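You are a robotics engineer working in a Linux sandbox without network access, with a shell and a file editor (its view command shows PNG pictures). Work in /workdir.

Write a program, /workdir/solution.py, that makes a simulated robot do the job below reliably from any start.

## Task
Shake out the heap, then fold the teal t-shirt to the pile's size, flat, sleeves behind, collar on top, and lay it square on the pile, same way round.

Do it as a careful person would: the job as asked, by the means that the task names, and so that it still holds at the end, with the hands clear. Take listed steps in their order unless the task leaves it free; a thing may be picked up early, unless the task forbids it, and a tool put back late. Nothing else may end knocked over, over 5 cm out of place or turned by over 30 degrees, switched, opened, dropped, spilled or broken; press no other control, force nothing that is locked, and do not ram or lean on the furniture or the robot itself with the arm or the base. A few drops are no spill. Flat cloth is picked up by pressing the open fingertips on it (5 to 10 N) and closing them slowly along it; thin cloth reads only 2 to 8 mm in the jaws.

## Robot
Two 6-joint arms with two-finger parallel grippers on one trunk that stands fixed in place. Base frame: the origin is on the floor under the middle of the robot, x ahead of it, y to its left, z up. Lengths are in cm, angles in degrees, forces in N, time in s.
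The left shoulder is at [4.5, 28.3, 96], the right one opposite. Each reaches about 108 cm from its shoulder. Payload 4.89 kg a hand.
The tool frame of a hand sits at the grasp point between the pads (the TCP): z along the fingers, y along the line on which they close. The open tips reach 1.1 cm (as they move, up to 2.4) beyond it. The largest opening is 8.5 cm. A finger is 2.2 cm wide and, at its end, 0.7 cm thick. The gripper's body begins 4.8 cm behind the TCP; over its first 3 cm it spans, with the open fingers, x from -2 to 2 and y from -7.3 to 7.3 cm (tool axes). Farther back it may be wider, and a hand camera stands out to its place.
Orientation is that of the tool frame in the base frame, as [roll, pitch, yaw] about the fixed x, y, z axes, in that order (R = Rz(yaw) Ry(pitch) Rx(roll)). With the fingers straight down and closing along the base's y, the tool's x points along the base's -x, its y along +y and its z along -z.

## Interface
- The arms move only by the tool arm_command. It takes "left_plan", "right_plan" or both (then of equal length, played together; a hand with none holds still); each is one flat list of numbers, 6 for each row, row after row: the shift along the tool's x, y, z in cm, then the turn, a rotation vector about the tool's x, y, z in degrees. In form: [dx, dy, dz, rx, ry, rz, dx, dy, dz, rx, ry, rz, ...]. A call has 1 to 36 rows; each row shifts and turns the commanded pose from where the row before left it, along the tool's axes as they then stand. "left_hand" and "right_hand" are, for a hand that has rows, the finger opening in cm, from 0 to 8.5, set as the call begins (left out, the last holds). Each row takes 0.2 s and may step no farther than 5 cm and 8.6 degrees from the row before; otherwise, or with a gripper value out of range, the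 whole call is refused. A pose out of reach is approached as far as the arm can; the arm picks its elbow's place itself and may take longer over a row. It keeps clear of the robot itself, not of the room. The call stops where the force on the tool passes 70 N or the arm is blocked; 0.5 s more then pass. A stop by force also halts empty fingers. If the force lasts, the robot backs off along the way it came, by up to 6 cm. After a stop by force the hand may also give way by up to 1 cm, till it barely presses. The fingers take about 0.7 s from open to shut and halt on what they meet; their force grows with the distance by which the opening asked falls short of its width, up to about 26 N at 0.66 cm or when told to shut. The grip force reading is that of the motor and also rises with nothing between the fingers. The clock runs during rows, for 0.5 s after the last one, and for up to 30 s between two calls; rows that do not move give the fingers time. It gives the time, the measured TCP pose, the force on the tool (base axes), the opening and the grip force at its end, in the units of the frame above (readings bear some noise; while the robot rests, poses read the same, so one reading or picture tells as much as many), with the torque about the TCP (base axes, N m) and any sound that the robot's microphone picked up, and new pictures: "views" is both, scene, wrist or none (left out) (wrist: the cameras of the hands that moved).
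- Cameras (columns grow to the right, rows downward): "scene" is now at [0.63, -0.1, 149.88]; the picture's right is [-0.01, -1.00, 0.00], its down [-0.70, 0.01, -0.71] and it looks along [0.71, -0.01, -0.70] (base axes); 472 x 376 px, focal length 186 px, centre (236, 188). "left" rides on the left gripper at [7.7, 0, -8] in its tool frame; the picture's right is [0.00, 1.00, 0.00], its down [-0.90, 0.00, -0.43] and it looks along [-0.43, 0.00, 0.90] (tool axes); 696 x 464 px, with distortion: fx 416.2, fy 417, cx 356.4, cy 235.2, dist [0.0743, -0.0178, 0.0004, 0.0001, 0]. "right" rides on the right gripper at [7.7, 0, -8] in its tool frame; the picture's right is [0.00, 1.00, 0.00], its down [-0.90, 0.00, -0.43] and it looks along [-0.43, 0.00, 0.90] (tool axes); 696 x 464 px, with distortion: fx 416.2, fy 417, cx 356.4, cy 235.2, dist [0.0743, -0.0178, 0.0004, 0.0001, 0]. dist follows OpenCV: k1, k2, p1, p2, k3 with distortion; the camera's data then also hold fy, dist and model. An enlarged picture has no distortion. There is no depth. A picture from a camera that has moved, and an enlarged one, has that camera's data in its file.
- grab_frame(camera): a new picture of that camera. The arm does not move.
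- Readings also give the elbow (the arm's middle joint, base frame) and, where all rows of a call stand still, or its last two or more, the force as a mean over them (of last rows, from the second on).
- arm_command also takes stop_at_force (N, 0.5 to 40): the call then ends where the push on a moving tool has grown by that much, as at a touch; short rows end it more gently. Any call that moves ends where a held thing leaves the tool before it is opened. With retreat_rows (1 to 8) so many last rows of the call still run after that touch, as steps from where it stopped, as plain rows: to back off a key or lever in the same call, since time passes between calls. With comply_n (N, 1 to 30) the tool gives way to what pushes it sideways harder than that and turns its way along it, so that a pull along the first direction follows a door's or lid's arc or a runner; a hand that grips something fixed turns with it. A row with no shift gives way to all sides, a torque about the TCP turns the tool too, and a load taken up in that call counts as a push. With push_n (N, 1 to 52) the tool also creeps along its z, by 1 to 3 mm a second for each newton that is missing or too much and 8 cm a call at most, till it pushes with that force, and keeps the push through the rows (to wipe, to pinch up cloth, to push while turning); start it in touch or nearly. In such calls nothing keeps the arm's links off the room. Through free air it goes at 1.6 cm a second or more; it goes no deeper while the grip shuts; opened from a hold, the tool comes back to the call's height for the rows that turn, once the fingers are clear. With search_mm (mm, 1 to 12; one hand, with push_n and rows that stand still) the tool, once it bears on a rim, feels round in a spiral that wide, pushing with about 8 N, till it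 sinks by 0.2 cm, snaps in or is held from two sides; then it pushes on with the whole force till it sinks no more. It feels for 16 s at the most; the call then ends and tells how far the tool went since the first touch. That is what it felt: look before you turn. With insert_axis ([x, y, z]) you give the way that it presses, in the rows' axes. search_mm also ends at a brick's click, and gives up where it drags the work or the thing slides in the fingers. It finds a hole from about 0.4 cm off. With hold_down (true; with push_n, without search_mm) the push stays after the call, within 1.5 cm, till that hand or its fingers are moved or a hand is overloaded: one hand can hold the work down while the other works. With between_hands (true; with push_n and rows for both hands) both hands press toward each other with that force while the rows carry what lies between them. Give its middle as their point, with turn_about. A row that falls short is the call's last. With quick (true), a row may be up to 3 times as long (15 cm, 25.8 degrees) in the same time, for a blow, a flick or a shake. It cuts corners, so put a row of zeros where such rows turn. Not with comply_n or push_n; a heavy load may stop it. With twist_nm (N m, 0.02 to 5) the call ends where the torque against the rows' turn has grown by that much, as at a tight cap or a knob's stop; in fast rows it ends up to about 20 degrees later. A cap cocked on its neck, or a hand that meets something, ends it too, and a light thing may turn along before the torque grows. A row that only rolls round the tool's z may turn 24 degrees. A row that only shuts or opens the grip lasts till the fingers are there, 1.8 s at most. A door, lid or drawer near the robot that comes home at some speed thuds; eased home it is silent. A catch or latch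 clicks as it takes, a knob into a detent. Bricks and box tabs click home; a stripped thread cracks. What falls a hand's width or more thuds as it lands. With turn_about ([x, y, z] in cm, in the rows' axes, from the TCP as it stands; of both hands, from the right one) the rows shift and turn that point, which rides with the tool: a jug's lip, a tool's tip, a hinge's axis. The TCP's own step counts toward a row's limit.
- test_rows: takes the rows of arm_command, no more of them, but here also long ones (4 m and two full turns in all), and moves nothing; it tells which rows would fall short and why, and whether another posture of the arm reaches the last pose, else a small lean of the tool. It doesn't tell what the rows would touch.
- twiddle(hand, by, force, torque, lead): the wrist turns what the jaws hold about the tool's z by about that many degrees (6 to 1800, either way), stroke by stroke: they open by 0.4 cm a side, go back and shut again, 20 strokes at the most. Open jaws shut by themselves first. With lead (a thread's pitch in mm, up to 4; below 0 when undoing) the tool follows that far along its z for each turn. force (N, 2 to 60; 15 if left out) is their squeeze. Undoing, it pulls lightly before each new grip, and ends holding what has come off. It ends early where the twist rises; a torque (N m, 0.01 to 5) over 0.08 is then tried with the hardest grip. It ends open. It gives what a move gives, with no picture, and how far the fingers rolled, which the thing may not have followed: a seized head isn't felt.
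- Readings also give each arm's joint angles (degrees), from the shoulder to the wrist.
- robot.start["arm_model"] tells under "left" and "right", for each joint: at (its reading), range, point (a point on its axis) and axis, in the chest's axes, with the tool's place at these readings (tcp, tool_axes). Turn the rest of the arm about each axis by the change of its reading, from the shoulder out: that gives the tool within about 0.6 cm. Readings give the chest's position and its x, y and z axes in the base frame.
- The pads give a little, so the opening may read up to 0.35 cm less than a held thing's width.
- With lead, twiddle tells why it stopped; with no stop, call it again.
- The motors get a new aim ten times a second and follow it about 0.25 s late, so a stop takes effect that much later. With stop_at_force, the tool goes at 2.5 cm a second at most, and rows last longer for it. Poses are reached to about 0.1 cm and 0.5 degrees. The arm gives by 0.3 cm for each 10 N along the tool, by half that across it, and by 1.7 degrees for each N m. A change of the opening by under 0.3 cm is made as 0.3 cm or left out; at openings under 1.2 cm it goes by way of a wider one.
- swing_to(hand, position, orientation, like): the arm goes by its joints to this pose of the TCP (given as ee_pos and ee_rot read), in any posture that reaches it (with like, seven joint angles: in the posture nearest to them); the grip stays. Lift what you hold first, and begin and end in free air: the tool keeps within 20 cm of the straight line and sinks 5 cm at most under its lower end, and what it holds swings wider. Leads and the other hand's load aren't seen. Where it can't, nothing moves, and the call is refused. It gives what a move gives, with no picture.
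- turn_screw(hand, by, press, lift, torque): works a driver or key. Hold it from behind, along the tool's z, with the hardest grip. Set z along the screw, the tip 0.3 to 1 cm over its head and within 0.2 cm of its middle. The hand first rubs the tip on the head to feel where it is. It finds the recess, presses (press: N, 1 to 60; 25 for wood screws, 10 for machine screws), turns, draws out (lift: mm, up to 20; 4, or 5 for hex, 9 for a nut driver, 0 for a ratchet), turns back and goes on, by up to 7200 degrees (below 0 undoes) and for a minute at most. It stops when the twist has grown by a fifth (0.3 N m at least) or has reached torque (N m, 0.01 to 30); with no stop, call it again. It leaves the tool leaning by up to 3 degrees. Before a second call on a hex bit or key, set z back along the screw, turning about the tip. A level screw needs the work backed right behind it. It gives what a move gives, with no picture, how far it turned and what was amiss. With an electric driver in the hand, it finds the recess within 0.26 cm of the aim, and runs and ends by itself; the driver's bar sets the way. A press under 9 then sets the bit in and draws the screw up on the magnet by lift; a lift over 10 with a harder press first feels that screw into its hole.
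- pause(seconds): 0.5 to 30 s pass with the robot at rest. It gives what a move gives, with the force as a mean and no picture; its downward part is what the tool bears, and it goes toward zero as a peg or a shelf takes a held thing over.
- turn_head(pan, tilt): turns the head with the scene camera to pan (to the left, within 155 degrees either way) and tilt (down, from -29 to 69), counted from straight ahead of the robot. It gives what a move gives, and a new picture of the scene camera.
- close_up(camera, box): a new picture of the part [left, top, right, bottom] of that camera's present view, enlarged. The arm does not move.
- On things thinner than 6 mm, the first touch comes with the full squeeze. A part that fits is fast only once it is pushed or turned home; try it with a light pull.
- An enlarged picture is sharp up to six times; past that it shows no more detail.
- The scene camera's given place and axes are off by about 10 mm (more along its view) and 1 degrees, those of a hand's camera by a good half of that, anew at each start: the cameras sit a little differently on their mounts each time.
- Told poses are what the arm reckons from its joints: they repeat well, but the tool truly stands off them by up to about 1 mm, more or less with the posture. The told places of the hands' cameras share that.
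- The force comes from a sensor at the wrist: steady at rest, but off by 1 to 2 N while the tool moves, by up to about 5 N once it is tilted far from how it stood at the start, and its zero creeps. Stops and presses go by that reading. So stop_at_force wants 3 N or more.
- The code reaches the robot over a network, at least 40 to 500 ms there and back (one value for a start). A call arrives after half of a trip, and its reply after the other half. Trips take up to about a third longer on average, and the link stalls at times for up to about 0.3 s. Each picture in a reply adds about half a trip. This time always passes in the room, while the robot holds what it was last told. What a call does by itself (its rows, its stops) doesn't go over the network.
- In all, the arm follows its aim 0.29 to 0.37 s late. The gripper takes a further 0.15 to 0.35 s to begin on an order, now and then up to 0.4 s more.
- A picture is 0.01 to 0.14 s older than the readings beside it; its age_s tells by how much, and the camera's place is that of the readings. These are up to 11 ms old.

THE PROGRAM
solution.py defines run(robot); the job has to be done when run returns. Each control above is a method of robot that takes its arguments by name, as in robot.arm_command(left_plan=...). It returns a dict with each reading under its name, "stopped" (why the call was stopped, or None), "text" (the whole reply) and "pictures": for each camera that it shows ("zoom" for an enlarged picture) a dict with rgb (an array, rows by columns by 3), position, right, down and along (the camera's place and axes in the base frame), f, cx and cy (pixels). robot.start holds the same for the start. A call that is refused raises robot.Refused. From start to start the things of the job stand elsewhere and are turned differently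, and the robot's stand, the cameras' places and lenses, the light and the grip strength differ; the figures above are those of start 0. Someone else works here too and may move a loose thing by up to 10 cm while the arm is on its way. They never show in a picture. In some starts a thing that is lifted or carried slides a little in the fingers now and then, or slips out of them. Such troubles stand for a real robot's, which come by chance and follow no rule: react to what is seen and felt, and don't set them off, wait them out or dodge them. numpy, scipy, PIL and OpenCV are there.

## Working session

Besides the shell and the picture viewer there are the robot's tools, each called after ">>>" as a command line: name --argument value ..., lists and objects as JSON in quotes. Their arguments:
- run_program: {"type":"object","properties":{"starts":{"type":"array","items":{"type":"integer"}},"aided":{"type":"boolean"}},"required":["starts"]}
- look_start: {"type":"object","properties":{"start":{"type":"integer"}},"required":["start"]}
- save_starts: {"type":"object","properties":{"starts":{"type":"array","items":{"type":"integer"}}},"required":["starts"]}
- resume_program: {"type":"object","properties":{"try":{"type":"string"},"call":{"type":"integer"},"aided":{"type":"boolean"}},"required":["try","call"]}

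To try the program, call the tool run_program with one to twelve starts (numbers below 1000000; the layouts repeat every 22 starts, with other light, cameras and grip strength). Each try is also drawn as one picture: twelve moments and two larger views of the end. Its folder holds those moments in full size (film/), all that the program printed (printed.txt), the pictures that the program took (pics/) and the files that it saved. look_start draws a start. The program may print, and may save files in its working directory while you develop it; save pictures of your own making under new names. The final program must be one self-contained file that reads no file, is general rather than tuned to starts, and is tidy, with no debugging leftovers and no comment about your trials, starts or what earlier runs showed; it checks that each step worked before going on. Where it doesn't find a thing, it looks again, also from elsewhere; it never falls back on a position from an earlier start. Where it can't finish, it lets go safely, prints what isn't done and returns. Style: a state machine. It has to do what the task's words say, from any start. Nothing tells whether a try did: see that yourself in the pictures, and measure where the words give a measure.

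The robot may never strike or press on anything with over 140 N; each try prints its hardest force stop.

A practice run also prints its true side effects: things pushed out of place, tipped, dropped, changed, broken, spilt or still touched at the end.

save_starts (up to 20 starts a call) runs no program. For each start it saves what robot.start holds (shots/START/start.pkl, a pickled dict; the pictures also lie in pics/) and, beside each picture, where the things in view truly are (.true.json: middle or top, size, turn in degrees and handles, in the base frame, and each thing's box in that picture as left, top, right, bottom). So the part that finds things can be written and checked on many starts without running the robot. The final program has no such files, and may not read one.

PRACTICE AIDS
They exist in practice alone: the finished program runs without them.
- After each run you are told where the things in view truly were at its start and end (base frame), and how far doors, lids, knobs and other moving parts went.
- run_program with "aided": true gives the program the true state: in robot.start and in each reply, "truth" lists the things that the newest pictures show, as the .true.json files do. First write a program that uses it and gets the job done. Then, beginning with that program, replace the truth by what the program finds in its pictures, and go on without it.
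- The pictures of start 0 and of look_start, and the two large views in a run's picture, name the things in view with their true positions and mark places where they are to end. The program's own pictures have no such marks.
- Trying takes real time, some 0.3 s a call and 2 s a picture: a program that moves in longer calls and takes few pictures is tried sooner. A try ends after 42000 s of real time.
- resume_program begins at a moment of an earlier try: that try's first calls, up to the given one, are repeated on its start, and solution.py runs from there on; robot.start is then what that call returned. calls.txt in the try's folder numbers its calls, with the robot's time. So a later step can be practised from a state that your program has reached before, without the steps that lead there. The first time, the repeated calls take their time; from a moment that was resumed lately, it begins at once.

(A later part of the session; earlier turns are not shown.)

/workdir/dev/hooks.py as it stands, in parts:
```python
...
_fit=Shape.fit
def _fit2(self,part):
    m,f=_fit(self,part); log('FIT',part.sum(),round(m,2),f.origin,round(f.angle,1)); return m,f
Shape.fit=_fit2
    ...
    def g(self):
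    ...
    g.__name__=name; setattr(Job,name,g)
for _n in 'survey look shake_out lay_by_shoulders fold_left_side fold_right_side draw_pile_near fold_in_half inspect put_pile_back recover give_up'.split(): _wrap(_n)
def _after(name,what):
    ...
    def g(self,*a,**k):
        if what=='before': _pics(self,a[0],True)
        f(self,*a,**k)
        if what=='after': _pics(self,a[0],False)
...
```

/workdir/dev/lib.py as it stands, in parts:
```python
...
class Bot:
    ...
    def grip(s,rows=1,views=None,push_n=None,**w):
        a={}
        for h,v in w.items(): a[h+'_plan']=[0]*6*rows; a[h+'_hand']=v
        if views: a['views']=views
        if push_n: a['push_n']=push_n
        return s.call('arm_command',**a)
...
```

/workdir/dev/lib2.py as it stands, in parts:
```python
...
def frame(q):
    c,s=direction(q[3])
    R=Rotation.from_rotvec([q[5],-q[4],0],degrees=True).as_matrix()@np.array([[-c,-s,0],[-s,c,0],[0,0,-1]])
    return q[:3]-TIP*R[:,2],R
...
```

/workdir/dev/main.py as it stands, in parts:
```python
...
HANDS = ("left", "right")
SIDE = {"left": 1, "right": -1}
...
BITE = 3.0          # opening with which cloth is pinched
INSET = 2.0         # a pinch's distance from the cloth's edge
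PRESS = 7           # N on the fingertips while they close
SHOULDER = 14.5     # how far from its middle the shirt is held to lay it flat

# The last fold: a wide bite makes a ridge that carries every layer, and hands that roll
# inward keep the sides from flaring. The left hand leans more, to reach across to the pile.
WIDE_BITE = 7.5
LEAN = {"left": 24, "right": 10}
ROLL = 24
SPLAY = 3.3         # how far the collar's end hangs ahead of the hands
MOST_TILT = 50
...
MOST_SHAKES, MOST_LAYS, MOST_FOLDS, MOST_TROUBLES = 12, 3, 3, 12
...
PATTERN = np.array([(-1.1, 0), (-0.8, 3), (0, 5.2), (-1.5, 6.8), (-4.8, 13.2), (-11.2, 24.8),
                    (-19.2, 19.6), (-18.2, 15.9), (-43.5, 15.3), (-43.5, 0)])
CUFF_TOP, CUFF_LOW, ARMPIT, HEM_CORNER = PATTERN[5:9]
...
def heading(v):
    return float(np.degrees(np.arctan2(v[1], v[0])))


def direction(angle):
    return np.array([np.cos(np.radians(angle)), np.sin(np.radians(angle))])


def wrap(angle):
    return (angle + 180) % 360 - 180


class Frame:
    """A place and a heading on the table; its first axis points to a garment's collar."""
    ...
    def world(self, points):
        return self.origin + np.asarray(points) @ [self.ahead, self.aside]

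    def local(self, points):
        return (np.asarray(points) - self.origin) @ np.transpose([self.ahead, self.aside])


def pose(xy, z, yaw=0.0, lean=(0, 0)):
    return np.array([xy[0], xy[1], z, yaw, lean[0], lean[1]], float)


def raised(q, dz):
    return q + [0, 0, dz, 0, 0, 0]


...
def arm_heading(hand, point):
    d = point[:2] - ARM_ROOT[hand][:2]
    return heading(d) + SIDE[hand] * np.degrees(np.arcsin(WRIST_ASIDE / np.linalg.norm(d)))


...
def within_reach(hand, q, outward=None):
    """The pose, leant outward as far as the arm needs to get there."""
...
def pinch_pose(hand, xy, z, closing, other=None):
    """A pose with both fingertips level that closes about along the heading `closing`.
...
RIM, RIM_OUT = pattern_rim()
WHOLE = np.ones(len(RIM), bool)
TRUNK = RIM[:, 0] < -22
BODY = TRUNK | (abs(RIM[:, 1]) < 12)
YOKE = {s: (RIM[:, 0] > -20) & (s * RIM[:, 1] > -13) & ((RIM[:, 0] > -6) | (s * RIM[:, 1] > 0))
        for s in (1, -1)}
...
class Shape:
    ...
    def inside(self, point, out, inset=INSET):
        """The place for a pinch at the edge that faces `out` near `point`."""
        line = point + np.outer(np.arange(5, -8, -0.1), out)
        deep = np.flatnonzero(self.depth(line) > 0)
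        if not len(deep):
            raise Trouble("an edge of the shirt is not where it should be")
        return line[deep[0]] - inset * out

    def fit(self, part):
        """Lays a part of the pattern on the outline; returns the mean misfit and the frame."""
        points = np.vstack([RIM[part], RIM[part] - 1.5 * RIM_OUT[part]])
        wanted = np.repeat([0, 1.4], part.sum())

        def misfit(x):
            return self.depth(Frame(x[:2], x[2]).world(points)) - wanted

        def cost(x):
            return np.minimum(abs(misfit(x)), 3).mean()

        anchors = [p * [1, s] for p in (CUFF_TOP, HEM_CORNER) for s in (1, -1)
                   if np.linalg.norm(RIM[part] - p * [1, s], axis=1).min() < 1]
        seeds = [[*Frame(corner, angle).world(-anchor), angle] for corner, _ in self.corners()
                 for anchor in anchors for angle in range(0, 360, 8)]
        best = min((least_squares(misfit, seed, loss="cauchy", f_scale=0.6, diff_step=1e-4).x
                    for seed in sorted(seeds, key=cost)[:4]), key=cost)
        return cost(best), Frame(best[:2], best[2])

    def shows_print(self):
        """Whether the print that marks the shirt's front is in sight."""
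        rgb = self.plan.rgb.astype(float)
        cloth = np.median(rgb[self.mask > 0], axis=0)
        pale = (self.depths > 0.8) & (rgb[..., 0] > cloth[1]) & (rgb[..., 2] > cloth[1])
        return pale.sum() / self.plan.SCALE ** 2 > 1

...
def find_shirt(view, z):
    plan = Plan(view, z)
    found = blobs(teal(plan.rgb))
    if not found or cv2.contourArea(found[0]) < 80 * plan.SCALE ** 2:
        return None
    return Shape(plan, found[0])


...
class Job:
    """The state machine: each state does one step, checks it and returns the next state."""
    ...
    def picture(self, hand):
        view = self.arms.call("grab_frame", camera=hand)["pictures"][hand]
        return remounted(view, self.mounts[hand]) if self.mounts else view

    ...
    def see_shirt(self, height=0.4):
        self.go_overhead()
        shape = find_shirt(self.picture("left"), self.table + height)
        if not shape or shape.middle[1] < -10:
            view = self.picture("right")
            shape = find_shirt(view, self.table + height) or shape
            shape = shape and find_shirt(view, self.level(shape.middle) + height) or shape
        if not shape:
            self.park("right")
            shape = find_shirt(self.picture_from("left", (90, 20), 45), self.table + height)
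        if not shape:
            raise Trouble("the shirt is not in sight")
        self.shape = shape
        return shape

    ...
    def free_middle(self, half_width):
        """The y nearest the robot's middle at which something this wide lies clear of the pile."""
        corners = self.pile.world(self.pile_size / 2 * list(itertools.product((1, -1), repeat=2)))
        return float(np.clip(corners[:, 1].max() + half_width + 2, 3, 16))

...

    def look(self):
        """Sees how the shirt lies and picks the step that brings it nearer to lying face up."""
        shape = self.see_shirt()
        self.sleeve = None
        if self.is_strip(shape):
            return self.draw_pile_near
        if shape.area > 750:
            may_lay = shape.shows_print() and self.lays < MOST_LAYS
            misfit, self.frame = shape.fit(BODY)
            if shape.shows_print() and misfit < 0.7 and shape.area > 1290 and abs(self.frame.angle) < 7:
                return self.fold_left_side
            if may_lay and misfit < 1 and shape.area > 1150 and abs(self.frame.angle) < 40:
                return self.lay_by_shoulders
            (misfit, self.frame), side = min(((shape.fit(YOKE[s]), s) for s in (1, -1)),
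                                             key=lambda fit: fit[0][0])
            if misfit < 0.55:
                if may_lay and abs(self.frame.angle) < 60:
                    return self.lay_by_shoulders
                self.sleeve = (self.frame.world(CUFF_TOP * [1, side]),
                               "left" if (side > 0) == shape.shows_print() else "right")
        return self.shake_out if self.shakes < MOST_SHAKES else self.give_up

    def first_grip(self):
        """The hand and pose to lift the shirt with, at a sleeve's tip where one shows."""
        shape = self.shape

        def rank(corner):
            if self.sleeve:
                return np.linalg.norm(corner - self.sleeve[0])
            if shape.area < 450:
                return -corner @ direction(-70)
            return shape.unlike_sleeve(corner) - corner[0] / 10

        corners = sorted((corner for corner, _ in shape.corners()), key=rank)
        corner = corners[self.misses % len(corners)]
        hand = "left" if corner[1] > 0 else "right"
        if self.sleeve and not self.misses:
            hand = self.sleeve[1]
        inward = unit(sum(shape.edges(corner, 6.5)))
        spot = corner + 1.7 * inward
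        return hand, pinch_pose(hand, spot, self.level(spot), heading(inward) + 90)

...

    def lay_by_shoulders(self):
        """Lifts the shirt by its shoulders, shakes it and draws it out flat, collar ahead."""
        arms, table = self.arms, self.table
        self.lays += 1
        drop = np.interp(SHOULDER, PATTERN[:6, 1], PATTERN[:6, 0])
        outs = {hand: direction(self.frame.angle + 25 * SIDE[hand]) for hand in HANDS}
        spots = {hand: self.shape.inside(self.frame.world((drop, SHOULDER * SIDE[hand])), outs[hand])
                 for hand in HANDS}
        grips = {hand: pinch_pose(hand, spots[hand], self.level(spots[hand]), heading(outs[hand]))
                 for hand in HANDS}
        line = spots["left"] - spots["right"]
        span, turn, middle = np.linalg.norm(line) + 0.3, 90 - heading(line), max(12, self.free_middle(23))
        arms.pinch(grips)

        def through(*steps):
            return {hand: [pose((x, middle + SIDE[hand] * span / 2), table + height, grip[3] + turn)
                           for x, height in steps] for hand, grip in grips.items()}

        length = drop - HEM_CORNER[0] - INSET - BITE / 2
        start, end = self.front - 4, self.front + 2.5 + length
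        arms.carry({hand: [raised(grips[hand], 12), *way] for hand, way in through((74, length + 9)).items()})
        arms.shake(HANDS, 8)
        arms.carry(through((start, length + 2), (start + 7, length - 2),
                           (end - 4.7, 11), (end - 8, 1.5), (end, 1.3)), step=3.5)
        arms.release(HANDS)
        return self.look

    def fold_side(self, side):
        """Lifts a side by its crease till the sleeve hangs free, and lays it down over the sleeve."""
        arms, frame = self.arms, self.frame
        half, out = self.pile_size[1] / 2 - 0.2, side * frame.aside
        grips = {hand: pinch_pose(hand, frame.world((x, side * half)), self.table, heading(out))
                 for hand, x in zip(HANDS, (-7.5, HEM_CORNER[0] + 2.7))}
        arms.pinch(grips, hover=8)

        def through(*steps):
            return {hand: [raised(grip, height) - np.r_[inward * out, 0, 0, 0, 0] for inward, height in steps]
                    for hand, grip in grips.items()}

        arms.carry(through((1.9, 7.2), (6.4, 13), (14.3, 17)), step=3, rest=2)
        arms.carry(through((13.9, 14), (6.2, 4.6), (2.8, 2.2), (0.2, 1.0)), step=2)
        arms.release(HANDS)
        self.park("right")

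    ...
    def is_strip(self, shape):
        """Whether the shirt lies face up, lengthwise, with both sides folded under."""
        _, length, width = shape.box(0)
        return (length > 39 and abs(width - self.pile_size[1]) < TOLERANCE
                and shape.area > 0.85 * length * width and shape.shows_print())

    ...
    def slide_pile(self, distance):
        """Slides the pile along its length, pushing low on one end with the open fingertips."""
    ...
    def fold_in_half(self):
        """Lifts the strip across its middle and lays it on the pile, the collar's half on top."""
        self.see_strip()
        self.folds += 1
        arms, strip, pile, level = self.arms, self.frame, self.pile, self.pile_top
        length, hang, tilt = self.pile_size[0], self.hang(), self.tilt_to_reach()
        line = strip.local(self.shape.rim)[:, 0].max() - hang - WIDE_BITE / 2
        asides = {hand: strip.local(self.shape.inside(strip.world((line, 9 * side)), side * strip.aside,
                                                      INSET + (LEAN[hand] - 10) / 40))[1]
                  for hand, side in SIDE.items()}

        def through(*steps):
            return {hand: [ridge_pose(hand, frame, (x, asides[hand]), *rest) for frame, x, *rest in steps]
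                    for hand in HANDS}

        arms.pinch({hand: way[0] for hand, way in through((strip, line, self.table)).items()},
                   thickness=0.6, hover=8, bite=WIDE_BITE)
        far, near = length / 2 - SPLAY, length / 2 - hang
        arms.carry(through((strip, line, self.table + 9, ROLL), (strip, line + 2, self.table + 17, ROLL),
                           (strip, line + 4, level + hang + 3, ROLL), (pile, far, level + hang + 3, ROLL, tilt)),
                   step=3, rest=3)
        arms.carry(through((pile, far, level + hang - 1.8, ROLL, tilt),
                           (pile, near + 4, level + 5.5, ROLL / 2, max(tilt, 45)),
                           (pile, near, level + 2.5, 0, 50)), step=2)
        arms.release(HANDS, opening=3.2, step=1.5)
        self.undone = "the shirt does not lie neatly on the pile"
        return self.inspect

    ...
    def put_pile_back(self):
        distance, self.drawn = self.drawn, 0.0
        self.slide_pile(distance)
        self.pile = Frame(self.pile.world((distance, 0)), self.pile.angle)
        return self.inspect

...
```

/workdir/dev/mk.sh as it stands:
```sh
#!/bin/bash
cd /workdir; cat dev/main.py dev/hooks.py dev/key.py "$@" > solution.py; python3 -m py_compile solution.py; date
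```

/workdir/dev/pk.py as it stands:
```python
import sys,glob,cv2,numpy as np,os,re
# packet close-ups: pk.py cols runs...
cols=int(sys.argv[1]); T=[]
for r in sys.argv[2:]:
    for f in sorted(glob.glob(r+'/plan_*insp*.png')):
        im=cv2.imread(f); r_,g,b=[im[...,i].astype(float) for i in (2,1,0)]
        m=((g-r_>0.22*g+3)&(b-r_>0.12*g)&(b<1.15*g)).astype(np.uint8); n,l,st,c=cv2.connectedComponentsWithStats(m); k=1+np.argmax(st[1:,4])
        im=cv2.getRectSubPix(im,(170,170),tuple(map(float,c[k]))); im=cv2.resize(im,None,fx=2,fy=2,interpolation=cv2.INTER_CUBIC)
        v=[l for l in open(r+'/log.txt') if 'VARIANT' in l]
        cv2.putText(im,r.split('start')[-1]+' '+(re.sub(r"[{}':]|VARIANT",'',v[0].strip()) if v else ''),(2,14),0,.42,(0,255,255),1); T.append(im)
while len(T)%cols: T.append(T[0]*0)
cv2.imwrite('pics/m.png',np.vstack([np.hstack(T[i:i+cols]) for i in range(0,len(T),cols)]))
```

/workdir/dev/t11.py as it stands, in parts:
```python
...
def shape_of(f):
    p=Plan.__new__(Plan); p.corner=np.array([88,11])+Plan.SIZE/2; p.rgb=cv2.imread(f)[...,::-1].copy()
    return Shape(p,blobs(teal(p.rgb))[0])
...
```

View /workdir/pics/m.png

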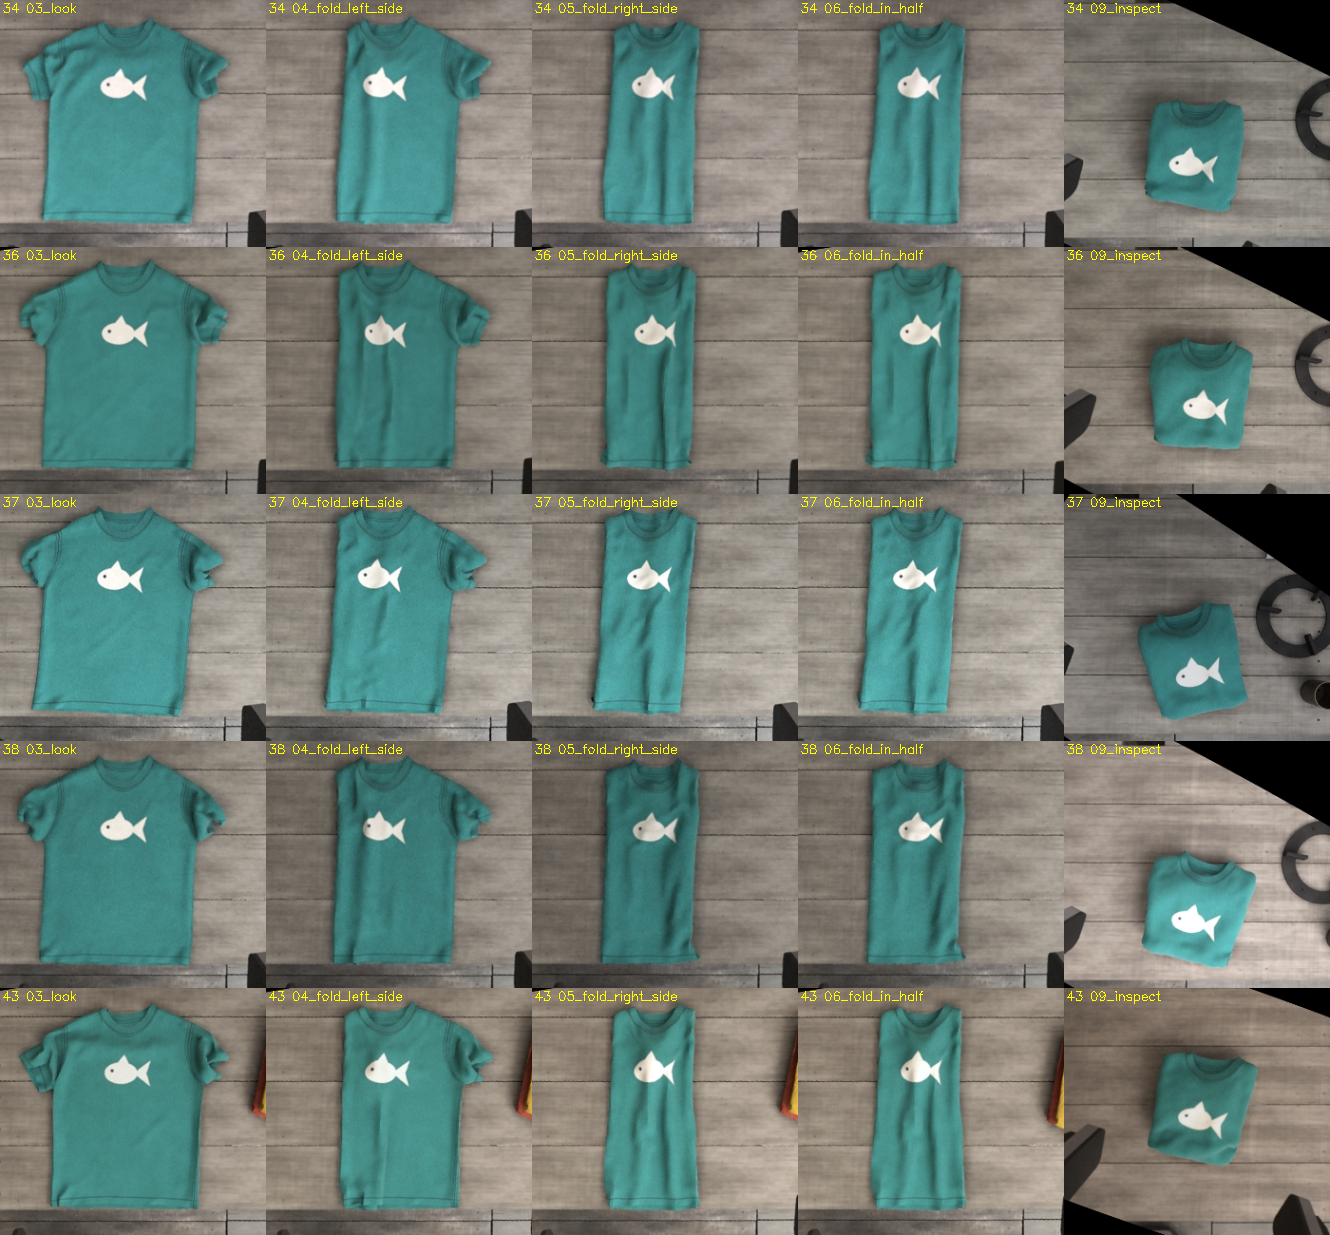

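```bash
cd /workdir; for s in 34 36 37 38 39 43 44 45; do grep -h "^TRUTH" runs/021_start$s/log.txt | tail -1 | python3 -c "
import sys
T=eval(sys.stdin.read()[6:])
for t in T:
    if 'shirt' in t['name'] or 'folded' in t['name']: print($s,{k:v for k,v in t.items() if k not in('box',)})
"; done; python3 dev/pk.py 4 runs/021_start3[46789] runs/021_start4[345]
```

```text
34 {'name': 'small teal t-shirt', 'centre': [78.7, -33.8, 79.0], 'corners': [[89.0, -44.0, 77.8], [90.0, -26.0, 78.5], [71.1, -23.8, 79.4], [68.0, -41.0, 78.5]], 'top_z': 81.5, 'own_corners': [[86.9, -31.4, 78.2], [84.8, -41.7, 78.2], [84.4, -33.1, 79.1], [83.2, -33.9, 77.9]], 'lies_open': 0.28, 'neck': [89.8, -35.1, 77.3]}
34 {'name': 'folded small t-shirt', 'centre': [79.3, -34.2, 76.1], 'size': [18.9, 22.9, 2.1], 'yaw': -100.0, 'tilt': 0, 'foot_top_z': [75.1, 77.2]}
36 {'name': 'small teal t-shirt', 'centre': [80.0, -34.9, 78.8], 'corners': [[89.7, -46.6, 76.8], [90.9, -26.1, 77.4], [71.4, -25.6, 79.1], [69.9, -43.3, 78.2]], 'top_z': 81.3, 'own_corners': [[88.7, -29.7, 78.6], [86.3, -37.6, 77.3], [84.5, -32.3, 79.5], [85.1, -34.7, 78.5]], 'lies_open': 0.3, 'neck': [91.5, -36.9, 77.3]}
36 {'name': 'folded small t-shirt', 'centre': [80.5, -35.1, 76.1], 'size': [18.9, 22.9, 2.1], 'yaw': -95.0, 'tilt': 0, 'foot_top_z': [75.1, 77.2]}
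37 {'name': 'small teal t-shirt', 'centre': [81.3, -41.7, 79.0], 'corners': [[74.4, -53.1, 79.6], [94.3, -49.2, 78.0], [89.3, -30.4, 78.3], [70.4, -35.8, 79.0]], 'top_z': 81.4, 'own_corners': [[86.5, -35.5, 78.7], [88.2, -44.9, 78.1], [86.1, -39.0, 78.6], [84.7, -39.9, 79.2]], 'lies_open': 0.29, 'neck': [92.2, -39.5, 77.3]}
37 {'name': 'folded small t-shirt', 'centre': [81.8, -41.9, 76.1], 'size': [18.9, 22.9, 2.1], 'yaw': -77.0, 'tilt': 0, 'foot_top_z': [75.1, 77.2]}
38 {'name': 'small teal t-shirt', 'centre': [76.2, -37.2, 78.7], 'corners': [[83.6, -50.0, 78.0], [87.8, -29.1, 77.2], [68.6, -26.6, 78.5], [65.3, -44.2, 78.6]], 'top_z': 80.9, 'own_corners': [[83.5, -32.3, 77.5], [82.1, -44.5, 77.7], [82.8, -37.0, 78.6], [80.2, -37.5, 78.4]], 'lies_open': 0.3, 'neck': [86.5, -39.9, 77.3]}
38 {'name': 'folded small t-shirt', 'centre': [76.6, -37.5, 76.1], 'size': [18.9, 22.9, 2.1], 'yaw': -103.0, 'tilt': 0, 'foot_top_z': [75.1, 77.2]}
39 {'name': 'small teal t-shirt', 'centre': [77.6, -39.4, 78.9], 'corners': [[85.9, -51.7, 78.1], [89.2, -31.6, 78.7], [70.4, -29.4, 79.2], [65.8, -45.7, 79.2]], 'top_z': 81.3, 'own_corners': [[86.7, -37.0, 78.0], [83.0, -43.5, 79.1], [82.9, -39.4, 78.9], [83.2, -38.6, 78.1]], 'lies_open': 0.29, 'neck': [88.1, -43.1, 77.3]}
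39 {'name': 'folded small t-shirt', 'centre': [78.0, -39.5, 76.1], 'size': [18.9, 22.9, 2.1], 'yaw': -103.0, 'tilt': 0, 'foot_top_z': [75.1, 77.2]}
39 {'name': 'folded small t-shirt', 'centre': [78.5, -39.6, 74.0], 'size': [18.9, 22.9, 2.1], 'yaw': -105.0, 'tilt': 0, 'foot_top_z': [72.8, 75.2]}
43 {'name': 'small teal t-shirt', 'centre': [87.1, -24.8, 78.9], 'corners': [[96.1, -37.0, 77.8], [98.7, -17.1, 78.1], [79.5, -14.1, 78.6], [76.0, -30.7, 78.9]], 'top_z': 81.5, 'own_corners': [[95.5, -19.6, 77.9], [92.9, -28.9, 77.7], [90.8, -24.6, 78.7], [90.9, -23.9, 77.7]], 'lies_open': 0.29, 'neck': [98.2, -27.9, 77.3]}
43 {'name': 'folded small t-shirt', 'centre': [87.7, -25.4, 76.1], 'size': [18.9, 22.9, 2.1], 'yaw': -101.0, 'tilt': 0, 'foot_top_z': [75.1, 77.2]}
44 {'name': 'small teal t-shirt', 'centre': [87.4, -33.2, 78.9], 'corners': [[83.0, -45.4, 78.1], [101.6, -37.4, 77.9], [92.8, -19.9, 77.8], [75.0, -28.9, 80.0]], 'top_z': 81.5, 'own_corners': [[93.3, -26.6, 78.1], [94.9, -33.5, 77.9], [90.8, -30.0, 80.1], [91.1, -31.7, 77.9]], 'lies_open': 0.3, 'neck': [98.1, -29.3, 77.3]}
44 {'name': 'folded small t-shirt', 'centre': [87.8, -32.7, 76.1], 'size': [18.9, 22.9, 2.1], 'yaw': -66.0, 'tilt': 0, 'foot_top_z': [75.1, 77.2]}
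45 {'name': 'small teal t-shirt', 'centre': [89.0, -28.6, 78.9], 'corners': [[97.7, -40.3, 77.7], [101.0, -21.4, 78.2], [81.8, -17.1, 78.2], [77.2, -34.3, 79.7]], 'top_z': 81.4, 'own_corners': [[97.3, -25.4, 77.9], [94.5, -35.2, 78.2], [95.3, -28.5, 79.4], [91.5, -28.5, 79.0]], 'lies_open': 0.29, 'neck': [100.0, -30.8, 77.1]}
45 {'name': 'folded small t-shirt', 'centre': [88.8, -28.2, 76.1], 'size': [18.9, 22.9, 2.1], 'yaw': -104.0, 'tilt': 0, 'foot_top_z': [75.1, 77.2]}
```

View /workdir/pics/m.png

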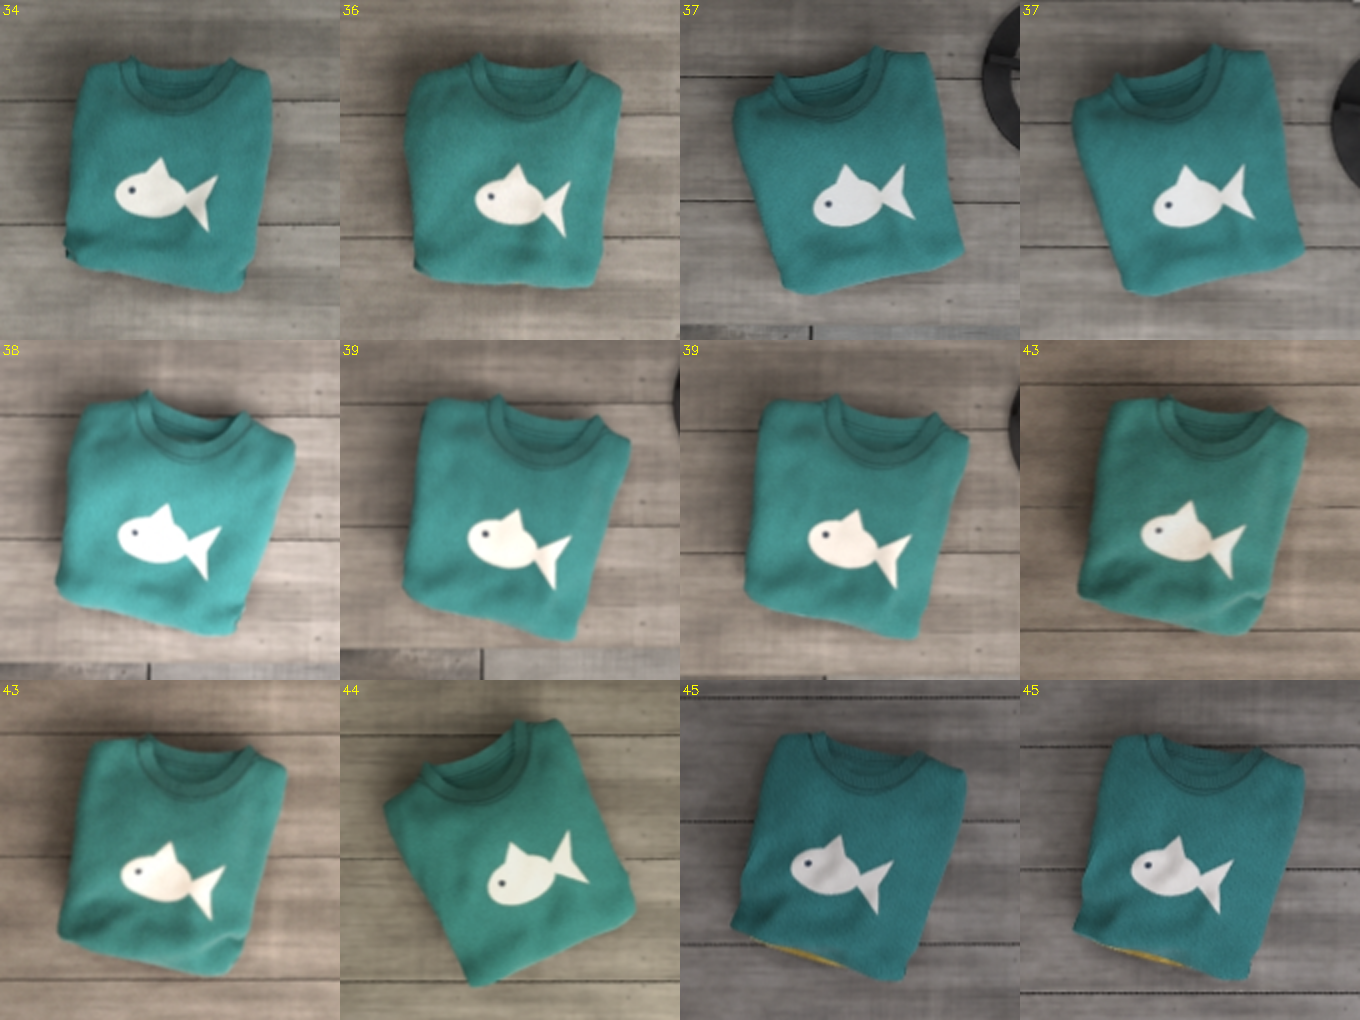

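```bash
cd /workdir; ls runs/021_start34/film; python3 -c "
import cv2,glob
im=cv2.imread('runs/021_start34/film.png'); print(im.shape)
for f in sorted(glob.glob('runs/021_start34/film/*')): print(f,cv2.imread(f).shape)"
```

```text
00_0s.png
01_26s.png
02_38s.png
03_59s.png
04_76s.png
05_94s.png
06_108s.png
07_130s.png
08_157s.png
09_189s.png
10_211s.png
11_242s.png
(1000, 1280, 3)
runs/021_start34/film/00_0s.png (400, 640, 3)
runs/021_start34/film/01_26s.png (400, 640, 3)
runs/021_start34/film/02_38s.png (400, 640, 3)
runs/021_start34/film/03_59s.png (400, 640, 3)
runs/021_start34/film/04_76s.png (400, 640, 3)
runs/021_start34/film/05_94s.png (400, 640, 3)
runs/021_start34/film/06_108s.png (400, 640, 3)
runs/021_start34/film/07_130s.png (400, 640, 3)
runs/021_start34/film/08_157s.png (400, 640, 3)
runs/021_start34/film/09_189s.png (400, 640, 3)
runs/021_start34/film/10_211s.png (400, 640, 3)
runs/021_start34/film/11_242s.png (400, 640, 3)
```

View /workdir/runs/021_start34/film.png

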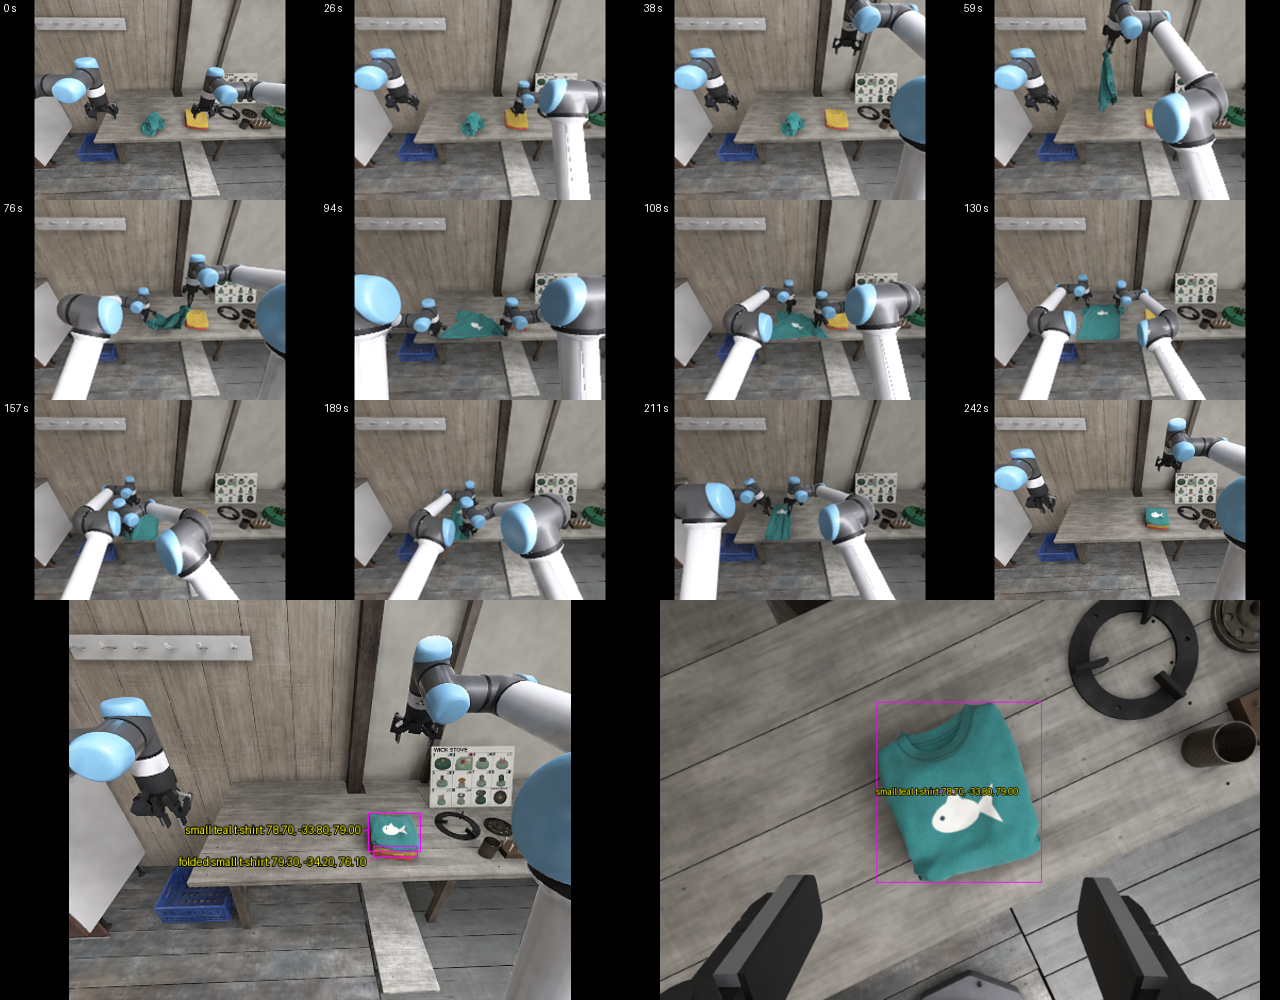

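```bash
cd /workdir; cp dev/main.py dev/main_021.py; cat > dev/t15.py <<'EOF'
import sys; sys.path.insert(0,'dev')
from t11 import *
HEM=RIM[:,0]<-29
rows=[]
for f in sorted(glob.glob('runs/0[12][0-9]*/plan_*look*.png')):
    try: S=shape_of(f)
    except Exception: continue
    if S.area<600: continue
    m,fr=S.fit(HEM)
    rows.append((m,fr.angle,S.area,f))
for m,a,ar,f in sorted(rows):
    if abs(a)>100 and m<0.8: print('%.2f %6.1f %5d'%(m,a,ar),f)
print(len(rows))
EOF
time python3 dev/t15.py
```

```text
0.25 -178.8   938 runs/021_start41/plan_04_look.png
0.26 -176.3   969 runs/021_start41/plan_02_look.png
0.27 -177.3  1072 runs/013_start9/plan_06_look.png
0.29  176.4   919 runs/013_start0/plan_02_look.png
0.30 -172.2   872 runs/013_start10/plan_04_look.png
0.31 -178.0  1036 runs/021_start40/plan_02_look.png
0.33 -178.3   995 runs/021_start35/plan_02_look.png
0.33 -179.2  1035 runs/021_start42/plan_02_look.png
0.33  170.0  1034 runs/013_start8/plan_06_look.png
0.34  175.7   931 runs/013_start8/plan_02_look.png
0.34 -178.9  1173 runs/013_start1/plan_02_look.png
0.35 -174.3   870 runs/013_start4/plan_02_look.png
0.36  174.9   980 runs/013_start11/plan_05_look.png
0.36  173.4   925 runs/013_start6/plan_02_look.png
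0.36  176.9   996 runs/013_start4/plan_06_look.png
0.37  173.0  1038 runs/013_start3/plan_02_look.png
0.38 -173.4  1121 runs/021_start42/plan_04_look.png
0.40 -179.1  1119 runs/017_start11/plan_02_look.png
0.41  173.7   960 runs/013_start3/plan_06_look.png
0.57  119.6   855 runs/019_start29/plan_04_look.png
0.73  154.6   677 runs/021_start38/plan_11_look.png
0.75  101.6   980 runs/013_start11/plan_02_look.png
0.77  104.4   964 runs/014_start21/plan_02_look.png
166
real	0m14.553s
user	0m11.183s
sys	0m0.489s
```

```bash
cd /workdir; python3 - <<'EOF'
s=open('dev/main.py').read()
s=s.replace('''    def fit(self, part):
        """Lays a part''','''    def fit(self, part, angles=range(0, 360, 8)):
        """Lays a part''')
s=s.replace("for anchor in anchors for angle in range(0, 360, 8)]","for anchor in anchors for angle in angles]")
open('dev/main.py','w').write(s)
s=open('dev/hooks.py').read()
s=s.replace("def _fit2(self,part):\n    m,f=_fit(self,part)","def _fit2(self,part,*a):\n    m,f=_fit(self,part,*a)")
open('dev/hooks.py','w').write(s)
EOF
sed -i 's/S.fit(HEM)/S.fit(HEM,range(144,217,8))/' dev/t15.py; python3 dev/t15.py
```

```text
0.25 -178.8   938 runs/021_start41/plan_04_look.png
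0.26 -176.3   969 runs/021_start41/plan_02_look.png
0.27 -177.3  1072 runs/013_start9/plan_06_look.png
0.29  176.4   919 runs/013_start0/plan_02_look.png
0.30 -172.2   872 runs/013_start10/plan_04_look.png
0.31 -178.0  1036 runs/021_start40/plan_02_look.png
0.31 -177.4  1024 runs/021_start35/plan_04_look.png
0.33 -178.3   995 runs/021_start35/plan_02_look.png
0.33 -179.2  1035 runs/021_start42/plan_02_look.png
0.33  170.0  1034 runs/013_start8/plan_06_look.png
0.34 -178.5  1076 runs/013_start1/plan_04_look.png
0.34  175.7   931 runs/013_start8/plan_02_look.png
0.34 -178.9  1173 runs/013_start1/plan_02_look.png
0.35 -178.9  1031 runs/014_start20/plan_02_look.png
0.35  178.3  1021 runs/014_start14/plan_02_look.png
0.35 -174.3   870 runs/013_start4/plan_02_look.png
0.36  174.9   980 runs/013_start11/plan_05_look.png
0.36  173.4   925 runs/013_start6/plan_02_look.png
0.36  176.9   996 runs/013_start4/plan_06_look.png
0.36 -176.8  1060 runs/021_start35/plan_05_look.png
0.36  177.5   924 runs/013_start2/plan_02_look.png
0.37  173.0  1038 runs/013_start3/plan_02_look.png
0.37 -177.9  1021 runs/021_start40/plan_03_look.png
0.37 -179.1  1008 runs/014_start15/plan_02_look.png
0.37  176.8  1004 runs/014_start16/plan_02_look.png
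0.38 -178.2  1006 runs/014_start12/plan_02_look.png
0.38  179.6  1038 runs/014_start10/plan_02_look.png
0.38 -173.4  1121 runs/021_start42/plan_04_look.png
0.38 -177.4   991 runs/014_start19/plan_02_look.png
0.40 -179.1  1119 runs/017_start11/plan_02_look.png
0.41 -178.3  1095 runs/021_start42/plan_03_look.png
0.41  173.6   960 runs/013_start3/plan_06_look.png
0.53 -175.3   934 runs/013_start6/plan_06_look.png
0.67  173.5  1155 runs/013_start2/plan_04_look.png
0.73  154.7   677 runs/021_start38/plan_11_look.png
0.75 -153.9   626 runs/013_start0/plan_04_look.png
166
```

```bash
cd /workdir; python3 - <<'EOF'
s=open('dev/main.py').read()
def rep(a,b):
    global s
    assert s.count(a)==1,(s.count(a),a)
    s=s.replace(a,b)
rep('''TRUNK = RIM[:, 0] < -22
BODY = TRUNK | (abs(RIM[:, 1]) < 12)
''','''HEM = RIM[:, 0] < -29
BODY = (RIM[:, 0] < -22) | (abs(RIM[:, 1]) < 12)
''')
rep("WHOLE = np.ones(len(RIM), bool)\n","")
a=s.index("    def look(self):"); b=s.index("    def first_grip(self):")
s=s[:a]+'''    def look(self):
        """Sees how the shirt lies and picks the step that brings it nearer to lying face up."""
        shape = self.see_shirt()
        self.sleeve, face_up = None, shape.shows_print()
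        if self.is_strip(shape):
            return self.draw_pile_near
        if shape.area > 700:
            misfit, self.frame = shape.fit(BODY)
            spread = misfit < 1 and shape.area > 1150 and abs(self.frame.angle) < 40
            if spread and face_up and self.lays and misfit < 0.7 and self.lies_square():
                return self.fold_left_side
            may_lay = (face_up or not spread) and self.lays < MOST_LAYS
            if may_lay and spread:
                return self.lay_by_shoulders
            misfit, self.frame = shape.fit(HEM, range(144, 217, 8))
            if misfit < 0.5 and self.shakes < MOST_SHAKES:
                return self.lay_by_hem
            (misfit, self.frame), side = min(((shape.fit(YOKE[s]), s) for s in (1, -1)),
                                             key=lambda fit: fit[0][0])
            if misfit < 0.55:
                if may_lay and abs(self.frame.angle) < 60:
                    return self.lay_by_shoulders
                self.sleeve = (self.frame.world(CUFF_TOP * [1, side]),
                               "left" if (side > 0) == face_up else "right")
        return self.shake_out if self.shakes < MOST_SHAKES else self.give_up

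    def lies_square(self):
        """Whether the spread shirt lies straight ahead, with both sleeves out at its sides."""
        aside = self.frame.local(self.shape.rim)[:, 1]
        return self.shape.area > 1290 and abs(self.frame.angle) < 7 and min(aside.max(), -aside.min()) > 19

'''+s[b:]
a=s.index("    def lay_by_shoulders(self):"); b=s.index("    def fold_side(self, side):")
s=s[:a]+'''    def lay(self, edges, length, way):
        """Lifts the shirt by two places on its edge, shakes it and lays it down along a way.

        `edges` gives each hand's (point, outward direction), `length` is how far the shirt
        will hang, and `way` lists (distance from the table's front edge, height).
        """
        arms = self.arms
        spots = {hand: self.shape.inside(point, out) for hand, (point, out) in edges.items()}
        grips = {hand: pinch_pose(hand, spot, self.level(spot), heading(edges[hand][1]))
                 for hand, spot in spots.items()}
        line = spots["left"] - spots["right"]
        span, turn, middle = np.linalg.norm(line) + 0.3, 90 - heading(line), max(12, self.free_middle(23))
        arms.pinch(grips)

        def through(*steps):
            return {hand: [pose((self.front + x, middle + SIDE[hand] * span / 2), self.table + height, grip[3] + turn)
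                           for x, height in steps] for hand, grip in grips.items()}

        arms.carry({hand: [raised(grips[hand], 12), *up] for hand, up in through((14, length + 9)).items()})
        arms.shake(HANDS, 8)
        arms.carry(through(*way), step=3.5)
        arms.release(HANDS)

    def lay_by_hem(self):
        """Takes the shirt by its hem, which lies far, and lays it down turned over, hem near."""
        self.shakes, self.lays = self.shakes + 1, 0
        length = -HEM_CORNER[0] - INSET - BITE / 2
        edges = {hand: (self.frame.world((HEM_CORNER - [0, INSET]) * [1, -side]), -self.frame.ahead)
                 for hand, side in SIDE.items()}
        self.lay(edges, length, ((36, length + 2), (32, length - 4), (11, 8), (4, 1.5)))
        return self.look

    def lay_by_shoulders(self):
        """Takes the shirt by its shoulders and draws it out flat, collar ahead."""
        self.lays += 1
        drop = np.interp(SHOULDER, PATTERN[:6, 1], PATTERN[:6, 0])
        length = drop - HEM_CORNER[0] - INSET - BITE / 2
        edges = {hand: (self.frame.world((drop, SHOULDER * side)), direction(self.frame.angle + 25 * side))
                 for hand, side in SIDE.items()}
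        self.lay(edges, length, ((-4, length + 2), (3, length - 2), (length - 2.2, 11),
                                 (length - 5.5, 1.5), (length + 2.5, 1.3)))
        return self.look

'''+s[b:]
rep('''        half, out = self.pile_size[1] / 2 - 0.2, side * frame.aside
        grips = {hand: pinch_pose(hand, frame.world((x, side * half)), self.table, heading(out))
                 for hand, x in zip(HANDS, (-7.5, HEM_CORNER[0] + 2.7))}
''','''        half, out = self.pile_size[1] / 2, side * frame.aside
        grips = {hand: pinch_pose(hand, frame.world((x, side * (half - spare))), self.table, heading(out))
                 for hand, (x, spare) in zip(HANDS, CREASE)}
''')
rep('''SHOULDER = 14.5     # how far from its middle the shirt is held to lay it flat
''','''SHOULDER = 14.5     # how far from its middle the shirt is held to lay it flat

# Where a side's crease is held: (toward the collar, how far inside the pile's edge).
# The shoulders spread a little in the last fold, so that end is folded narrower.
CREASE = ((-7.5, 0.9), (-40.8, 0.3))
''')
rep("SPLAY = 3.3 ","SPLAY = 3.6 ")
rep("far, near = length / 2 - SPLAY, length / 2 - hang\n","far, near = length / 2 - SPLAY, length / 2 - hang - 0.3\n")
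rep("        self.slide_pile(distance)\n","        self.slide_pile(distance + 1.2)\n")
rep('''        shape = find_shirt(self.picture("left"), self.table + height)
        if not shape or shape.middle[1] < -10:
            view = self.picture("right")
            shape = find_shirt(view, self.table + height) or shape
            shape = shape and find_shirt(view, self.level(shape.middle) + height) or shape
''','''        shape = find_shirt(self.picture("left"), self.table + height)
        if not shape or shape.middle[1] < -10:
            level = self.level(shape.middle) if shape else self.table
            shape = find_shirt(self.picture("right"), level + height) or shape
''')
open('dev/main.py','w').write(s)
s=open('dev/hooks.py').read()
s=s.replace("shake_out lay_by_shoulders fold","shake_out lay_by_hem lay_by_shoulders fold")
open('dev/hooks.py','w').write(s)
EOF
cat > dev/t16.py <<'EOF'
# offline check of look() and of the lays' reach on saved plans
import sys; sys.path.insert(0,'dev')
from t11 import *
import main
class FakeArms:
    def pinch(s,g,**k): s.g=g
    def carry(s,w,**k):
        for h,way in w.items():
            for q in way:
                r=within_reach(h,q); s.lean=max(s.lean,np.hypot(*r[4:])); s.tw=max(s.tw,abs(wrap(q[3]-arm_heading(h,q))))
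    def shake(s,*a): pass
    def release(s,*a): pass
for f in sorted(glob.glob(sys.argv[1])):
    S=shape_of(f); J=Job.__new__(Job); J.shape=S; J.see_shirt=lambda: S; J.lays=int(sys.argv[2]); J.shakes=0; J.pile_size=np.array([22.7,18.7]); J.pile=Frame((80,-34),0); J.table=73; J.front=59.7; J.pile_top=77.2
    J.arms=FakeArms(); J.arms.lean=J.arms.tw=0
    n=J.look(); x=''
    if n.__name__.startswith('lay'):
        try: n(); x=(J.arms.g['left'].round(),J.arms.g['right'].round(),round(J.arms.lean),round(J.arms.tw))
        except Trouble as e: x=e
    print(f[5:],round(S.area),S.shows_print(),n.__name__,J.sleeve and J.sleeve[1],x)
EOF
python3 dev/t16.py 'runs/021*/plan_0[2-9]_look.png' 1 | sed 's/array//g; s/  */ /g'
```

```text
021_start34/plan_02_look.png 1018 True lay_by_shoulders None (([ 88., 5., 73., -104., -0., -0.]), ([ 71., -17., 73., 26., 0., 0.]), 17, 88)
021_start34/plan_03_look.png 1361 True fold_left_side None 
021_start35/plan_02_look.png 996 False lay_by_hem None (([ 84., 20., 73., -88., 0., -0.]), ([85., -6., 73., 92., -0., 0.]), 38, 88)
021_start35/plan_03_look.png 767 True shake_out right 
021_start35/plan_04_look.png 1024 False lay_by_hem None (([ 86., 18., 73., -87., 0., -0.]), ([87., -8., 73., 93., -0., 0.]), 38, 88)
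021_start35/plan_05_look.png 1061 False lay_by_hem None (([ 86., 19., 73., -87., 0., -0.]), ([88., -8., 73., 93., -0., 0.]), 38, 88)
021_start36/plan_02_look.png 1077 True lay_by_shoulders None (([ 87., 6., 73., -104., -0., -0.]), ([ 71., -16., 73., 26., 0., 0.]), 17, 88)
021_start36/plan_03_look.png 1410 True fold_left_side None 
021_start37/plan_02_look.png 1023 True lay_by_shoulders None (([ 87., 6., 73., -102., -0., -0.]), ([ 71., -17., 73., 28., 0., 0.]), 17, 87)
021_start37/plan_03_look.png 1368 True fold_left_side None 
021_start38/plan_02_look.png 1027 True lay_by_shoulders None (([ 88., 5., 73., -104., -0., -0.]), ([ 70., -16., 73., 26., 0., 0.]), 17, 89)
021_start38/plan_03_look.png 1411 True fold_left_side None 
021_start39/plan_02_look.png 1020 True lay_by_shoulders None (([87., 6., 73., 74., 0., 0.]), ([ 69., -16., 73., 24., 0., 0.]), 17, 116)
021_start39/plan_03_look.png 1391 True fold_left_side None 
021_start40/plan_02_look.png 1036 False lay_by_hem None (([ 87., 19., 73., -88., 0., -0.]), ([88., -8., 73., 92., -0., 0.]), 38, 88)
021_start40/plan_03_look.png 1021 False lay_by_hem None (([ 88., 16., 73., -88., 0., -0.]), ([ 89., -10., 73., 92., -0., 0.]), 38, 88)
021_start40/plan_04_look.png 762 False lay_by_shoulders None (([83., 2., 73., 65., 0., 0.]), ([ 63., -21., 73., 15., 0., 0.]), 16, 109)
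021_start40/plan_05_look.png 920 False lay_by_shoulders None (([87., 1., 73., 68., 0., 0.]), ([ 67., -19., 73., 18., 0., 0.]), 17, 115)
021_start41/plan_02_look.png 969 False lay_by_hem None (([ 84., 26., 73., -86., 0., -0.]), ([85., -1., 73., 94., -0., 0.]), 38, 88)
021_start41/plan_03_look.png 494 False shake_out None 
021_start41/plan_04_look.png 939 False lay_by_hem None (([ 84., 26., 73., -89., 0., -0.]), ([84., -1., 73., 91., -0., 0.]), 38, 87)
021_start41/plan_05_look.png 598 False shake_out None 
021_start42/plan_02_look.png 1035 False lay_by_hem None (([ 86., 24., 73., -89., 0., -0.]), ([87., -3., 73., 91., -0., 0.]), 38, 88)
021_start42/plan_03_look.png 1096 False lay_by_hem None (([ 90., 25., 73., -88., 0., -0.]), ([91., -2., 73., 92., -0., 14.]), 38, 88)
021_start42/plan_04_look.png 1121 False lay_by_hem None (([ 87., 26., 73., -83., 0., -0.]), ([90., -1., 73., 97., -2., 16.]), 38, 88)
021_start42/plan_05_look.png 915 False lay_by_shoulders None (([86., 10., 73., 72., 0., 0.]), ([ 67., -10., 73., 22., 0., 0.]), 17, 119)
021_start43/plan_02_look.png 1041 True lay_by_shoulders None (([89., 10., 73., 76., 0., 0.]), ([ 72., -12., 73., 26., 0., 0.]), 17, 117)
021_start43/plan_03_look.png 1358 True fold_left_side None 
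021_start44/plan_02_look.png 1016 True lay_by_shoulders None (([88., 6., 73., 75., 0., 0.]), ([ 71., -16., 73., 25., 0., 0.]), 17, 115)
021_start44/plan_03_look.png 1408 True fold_left_side None 
021_start45/plan_02_look.png 956 True lay_by_shoulders None (([ 86., 8., 73., -98., -0., -0.]), ([ 71., -16., 73., 32., 0., 0.]), 17, 83)
021_start45/plan_03_look.png 1363 True fold_left_side None 
```

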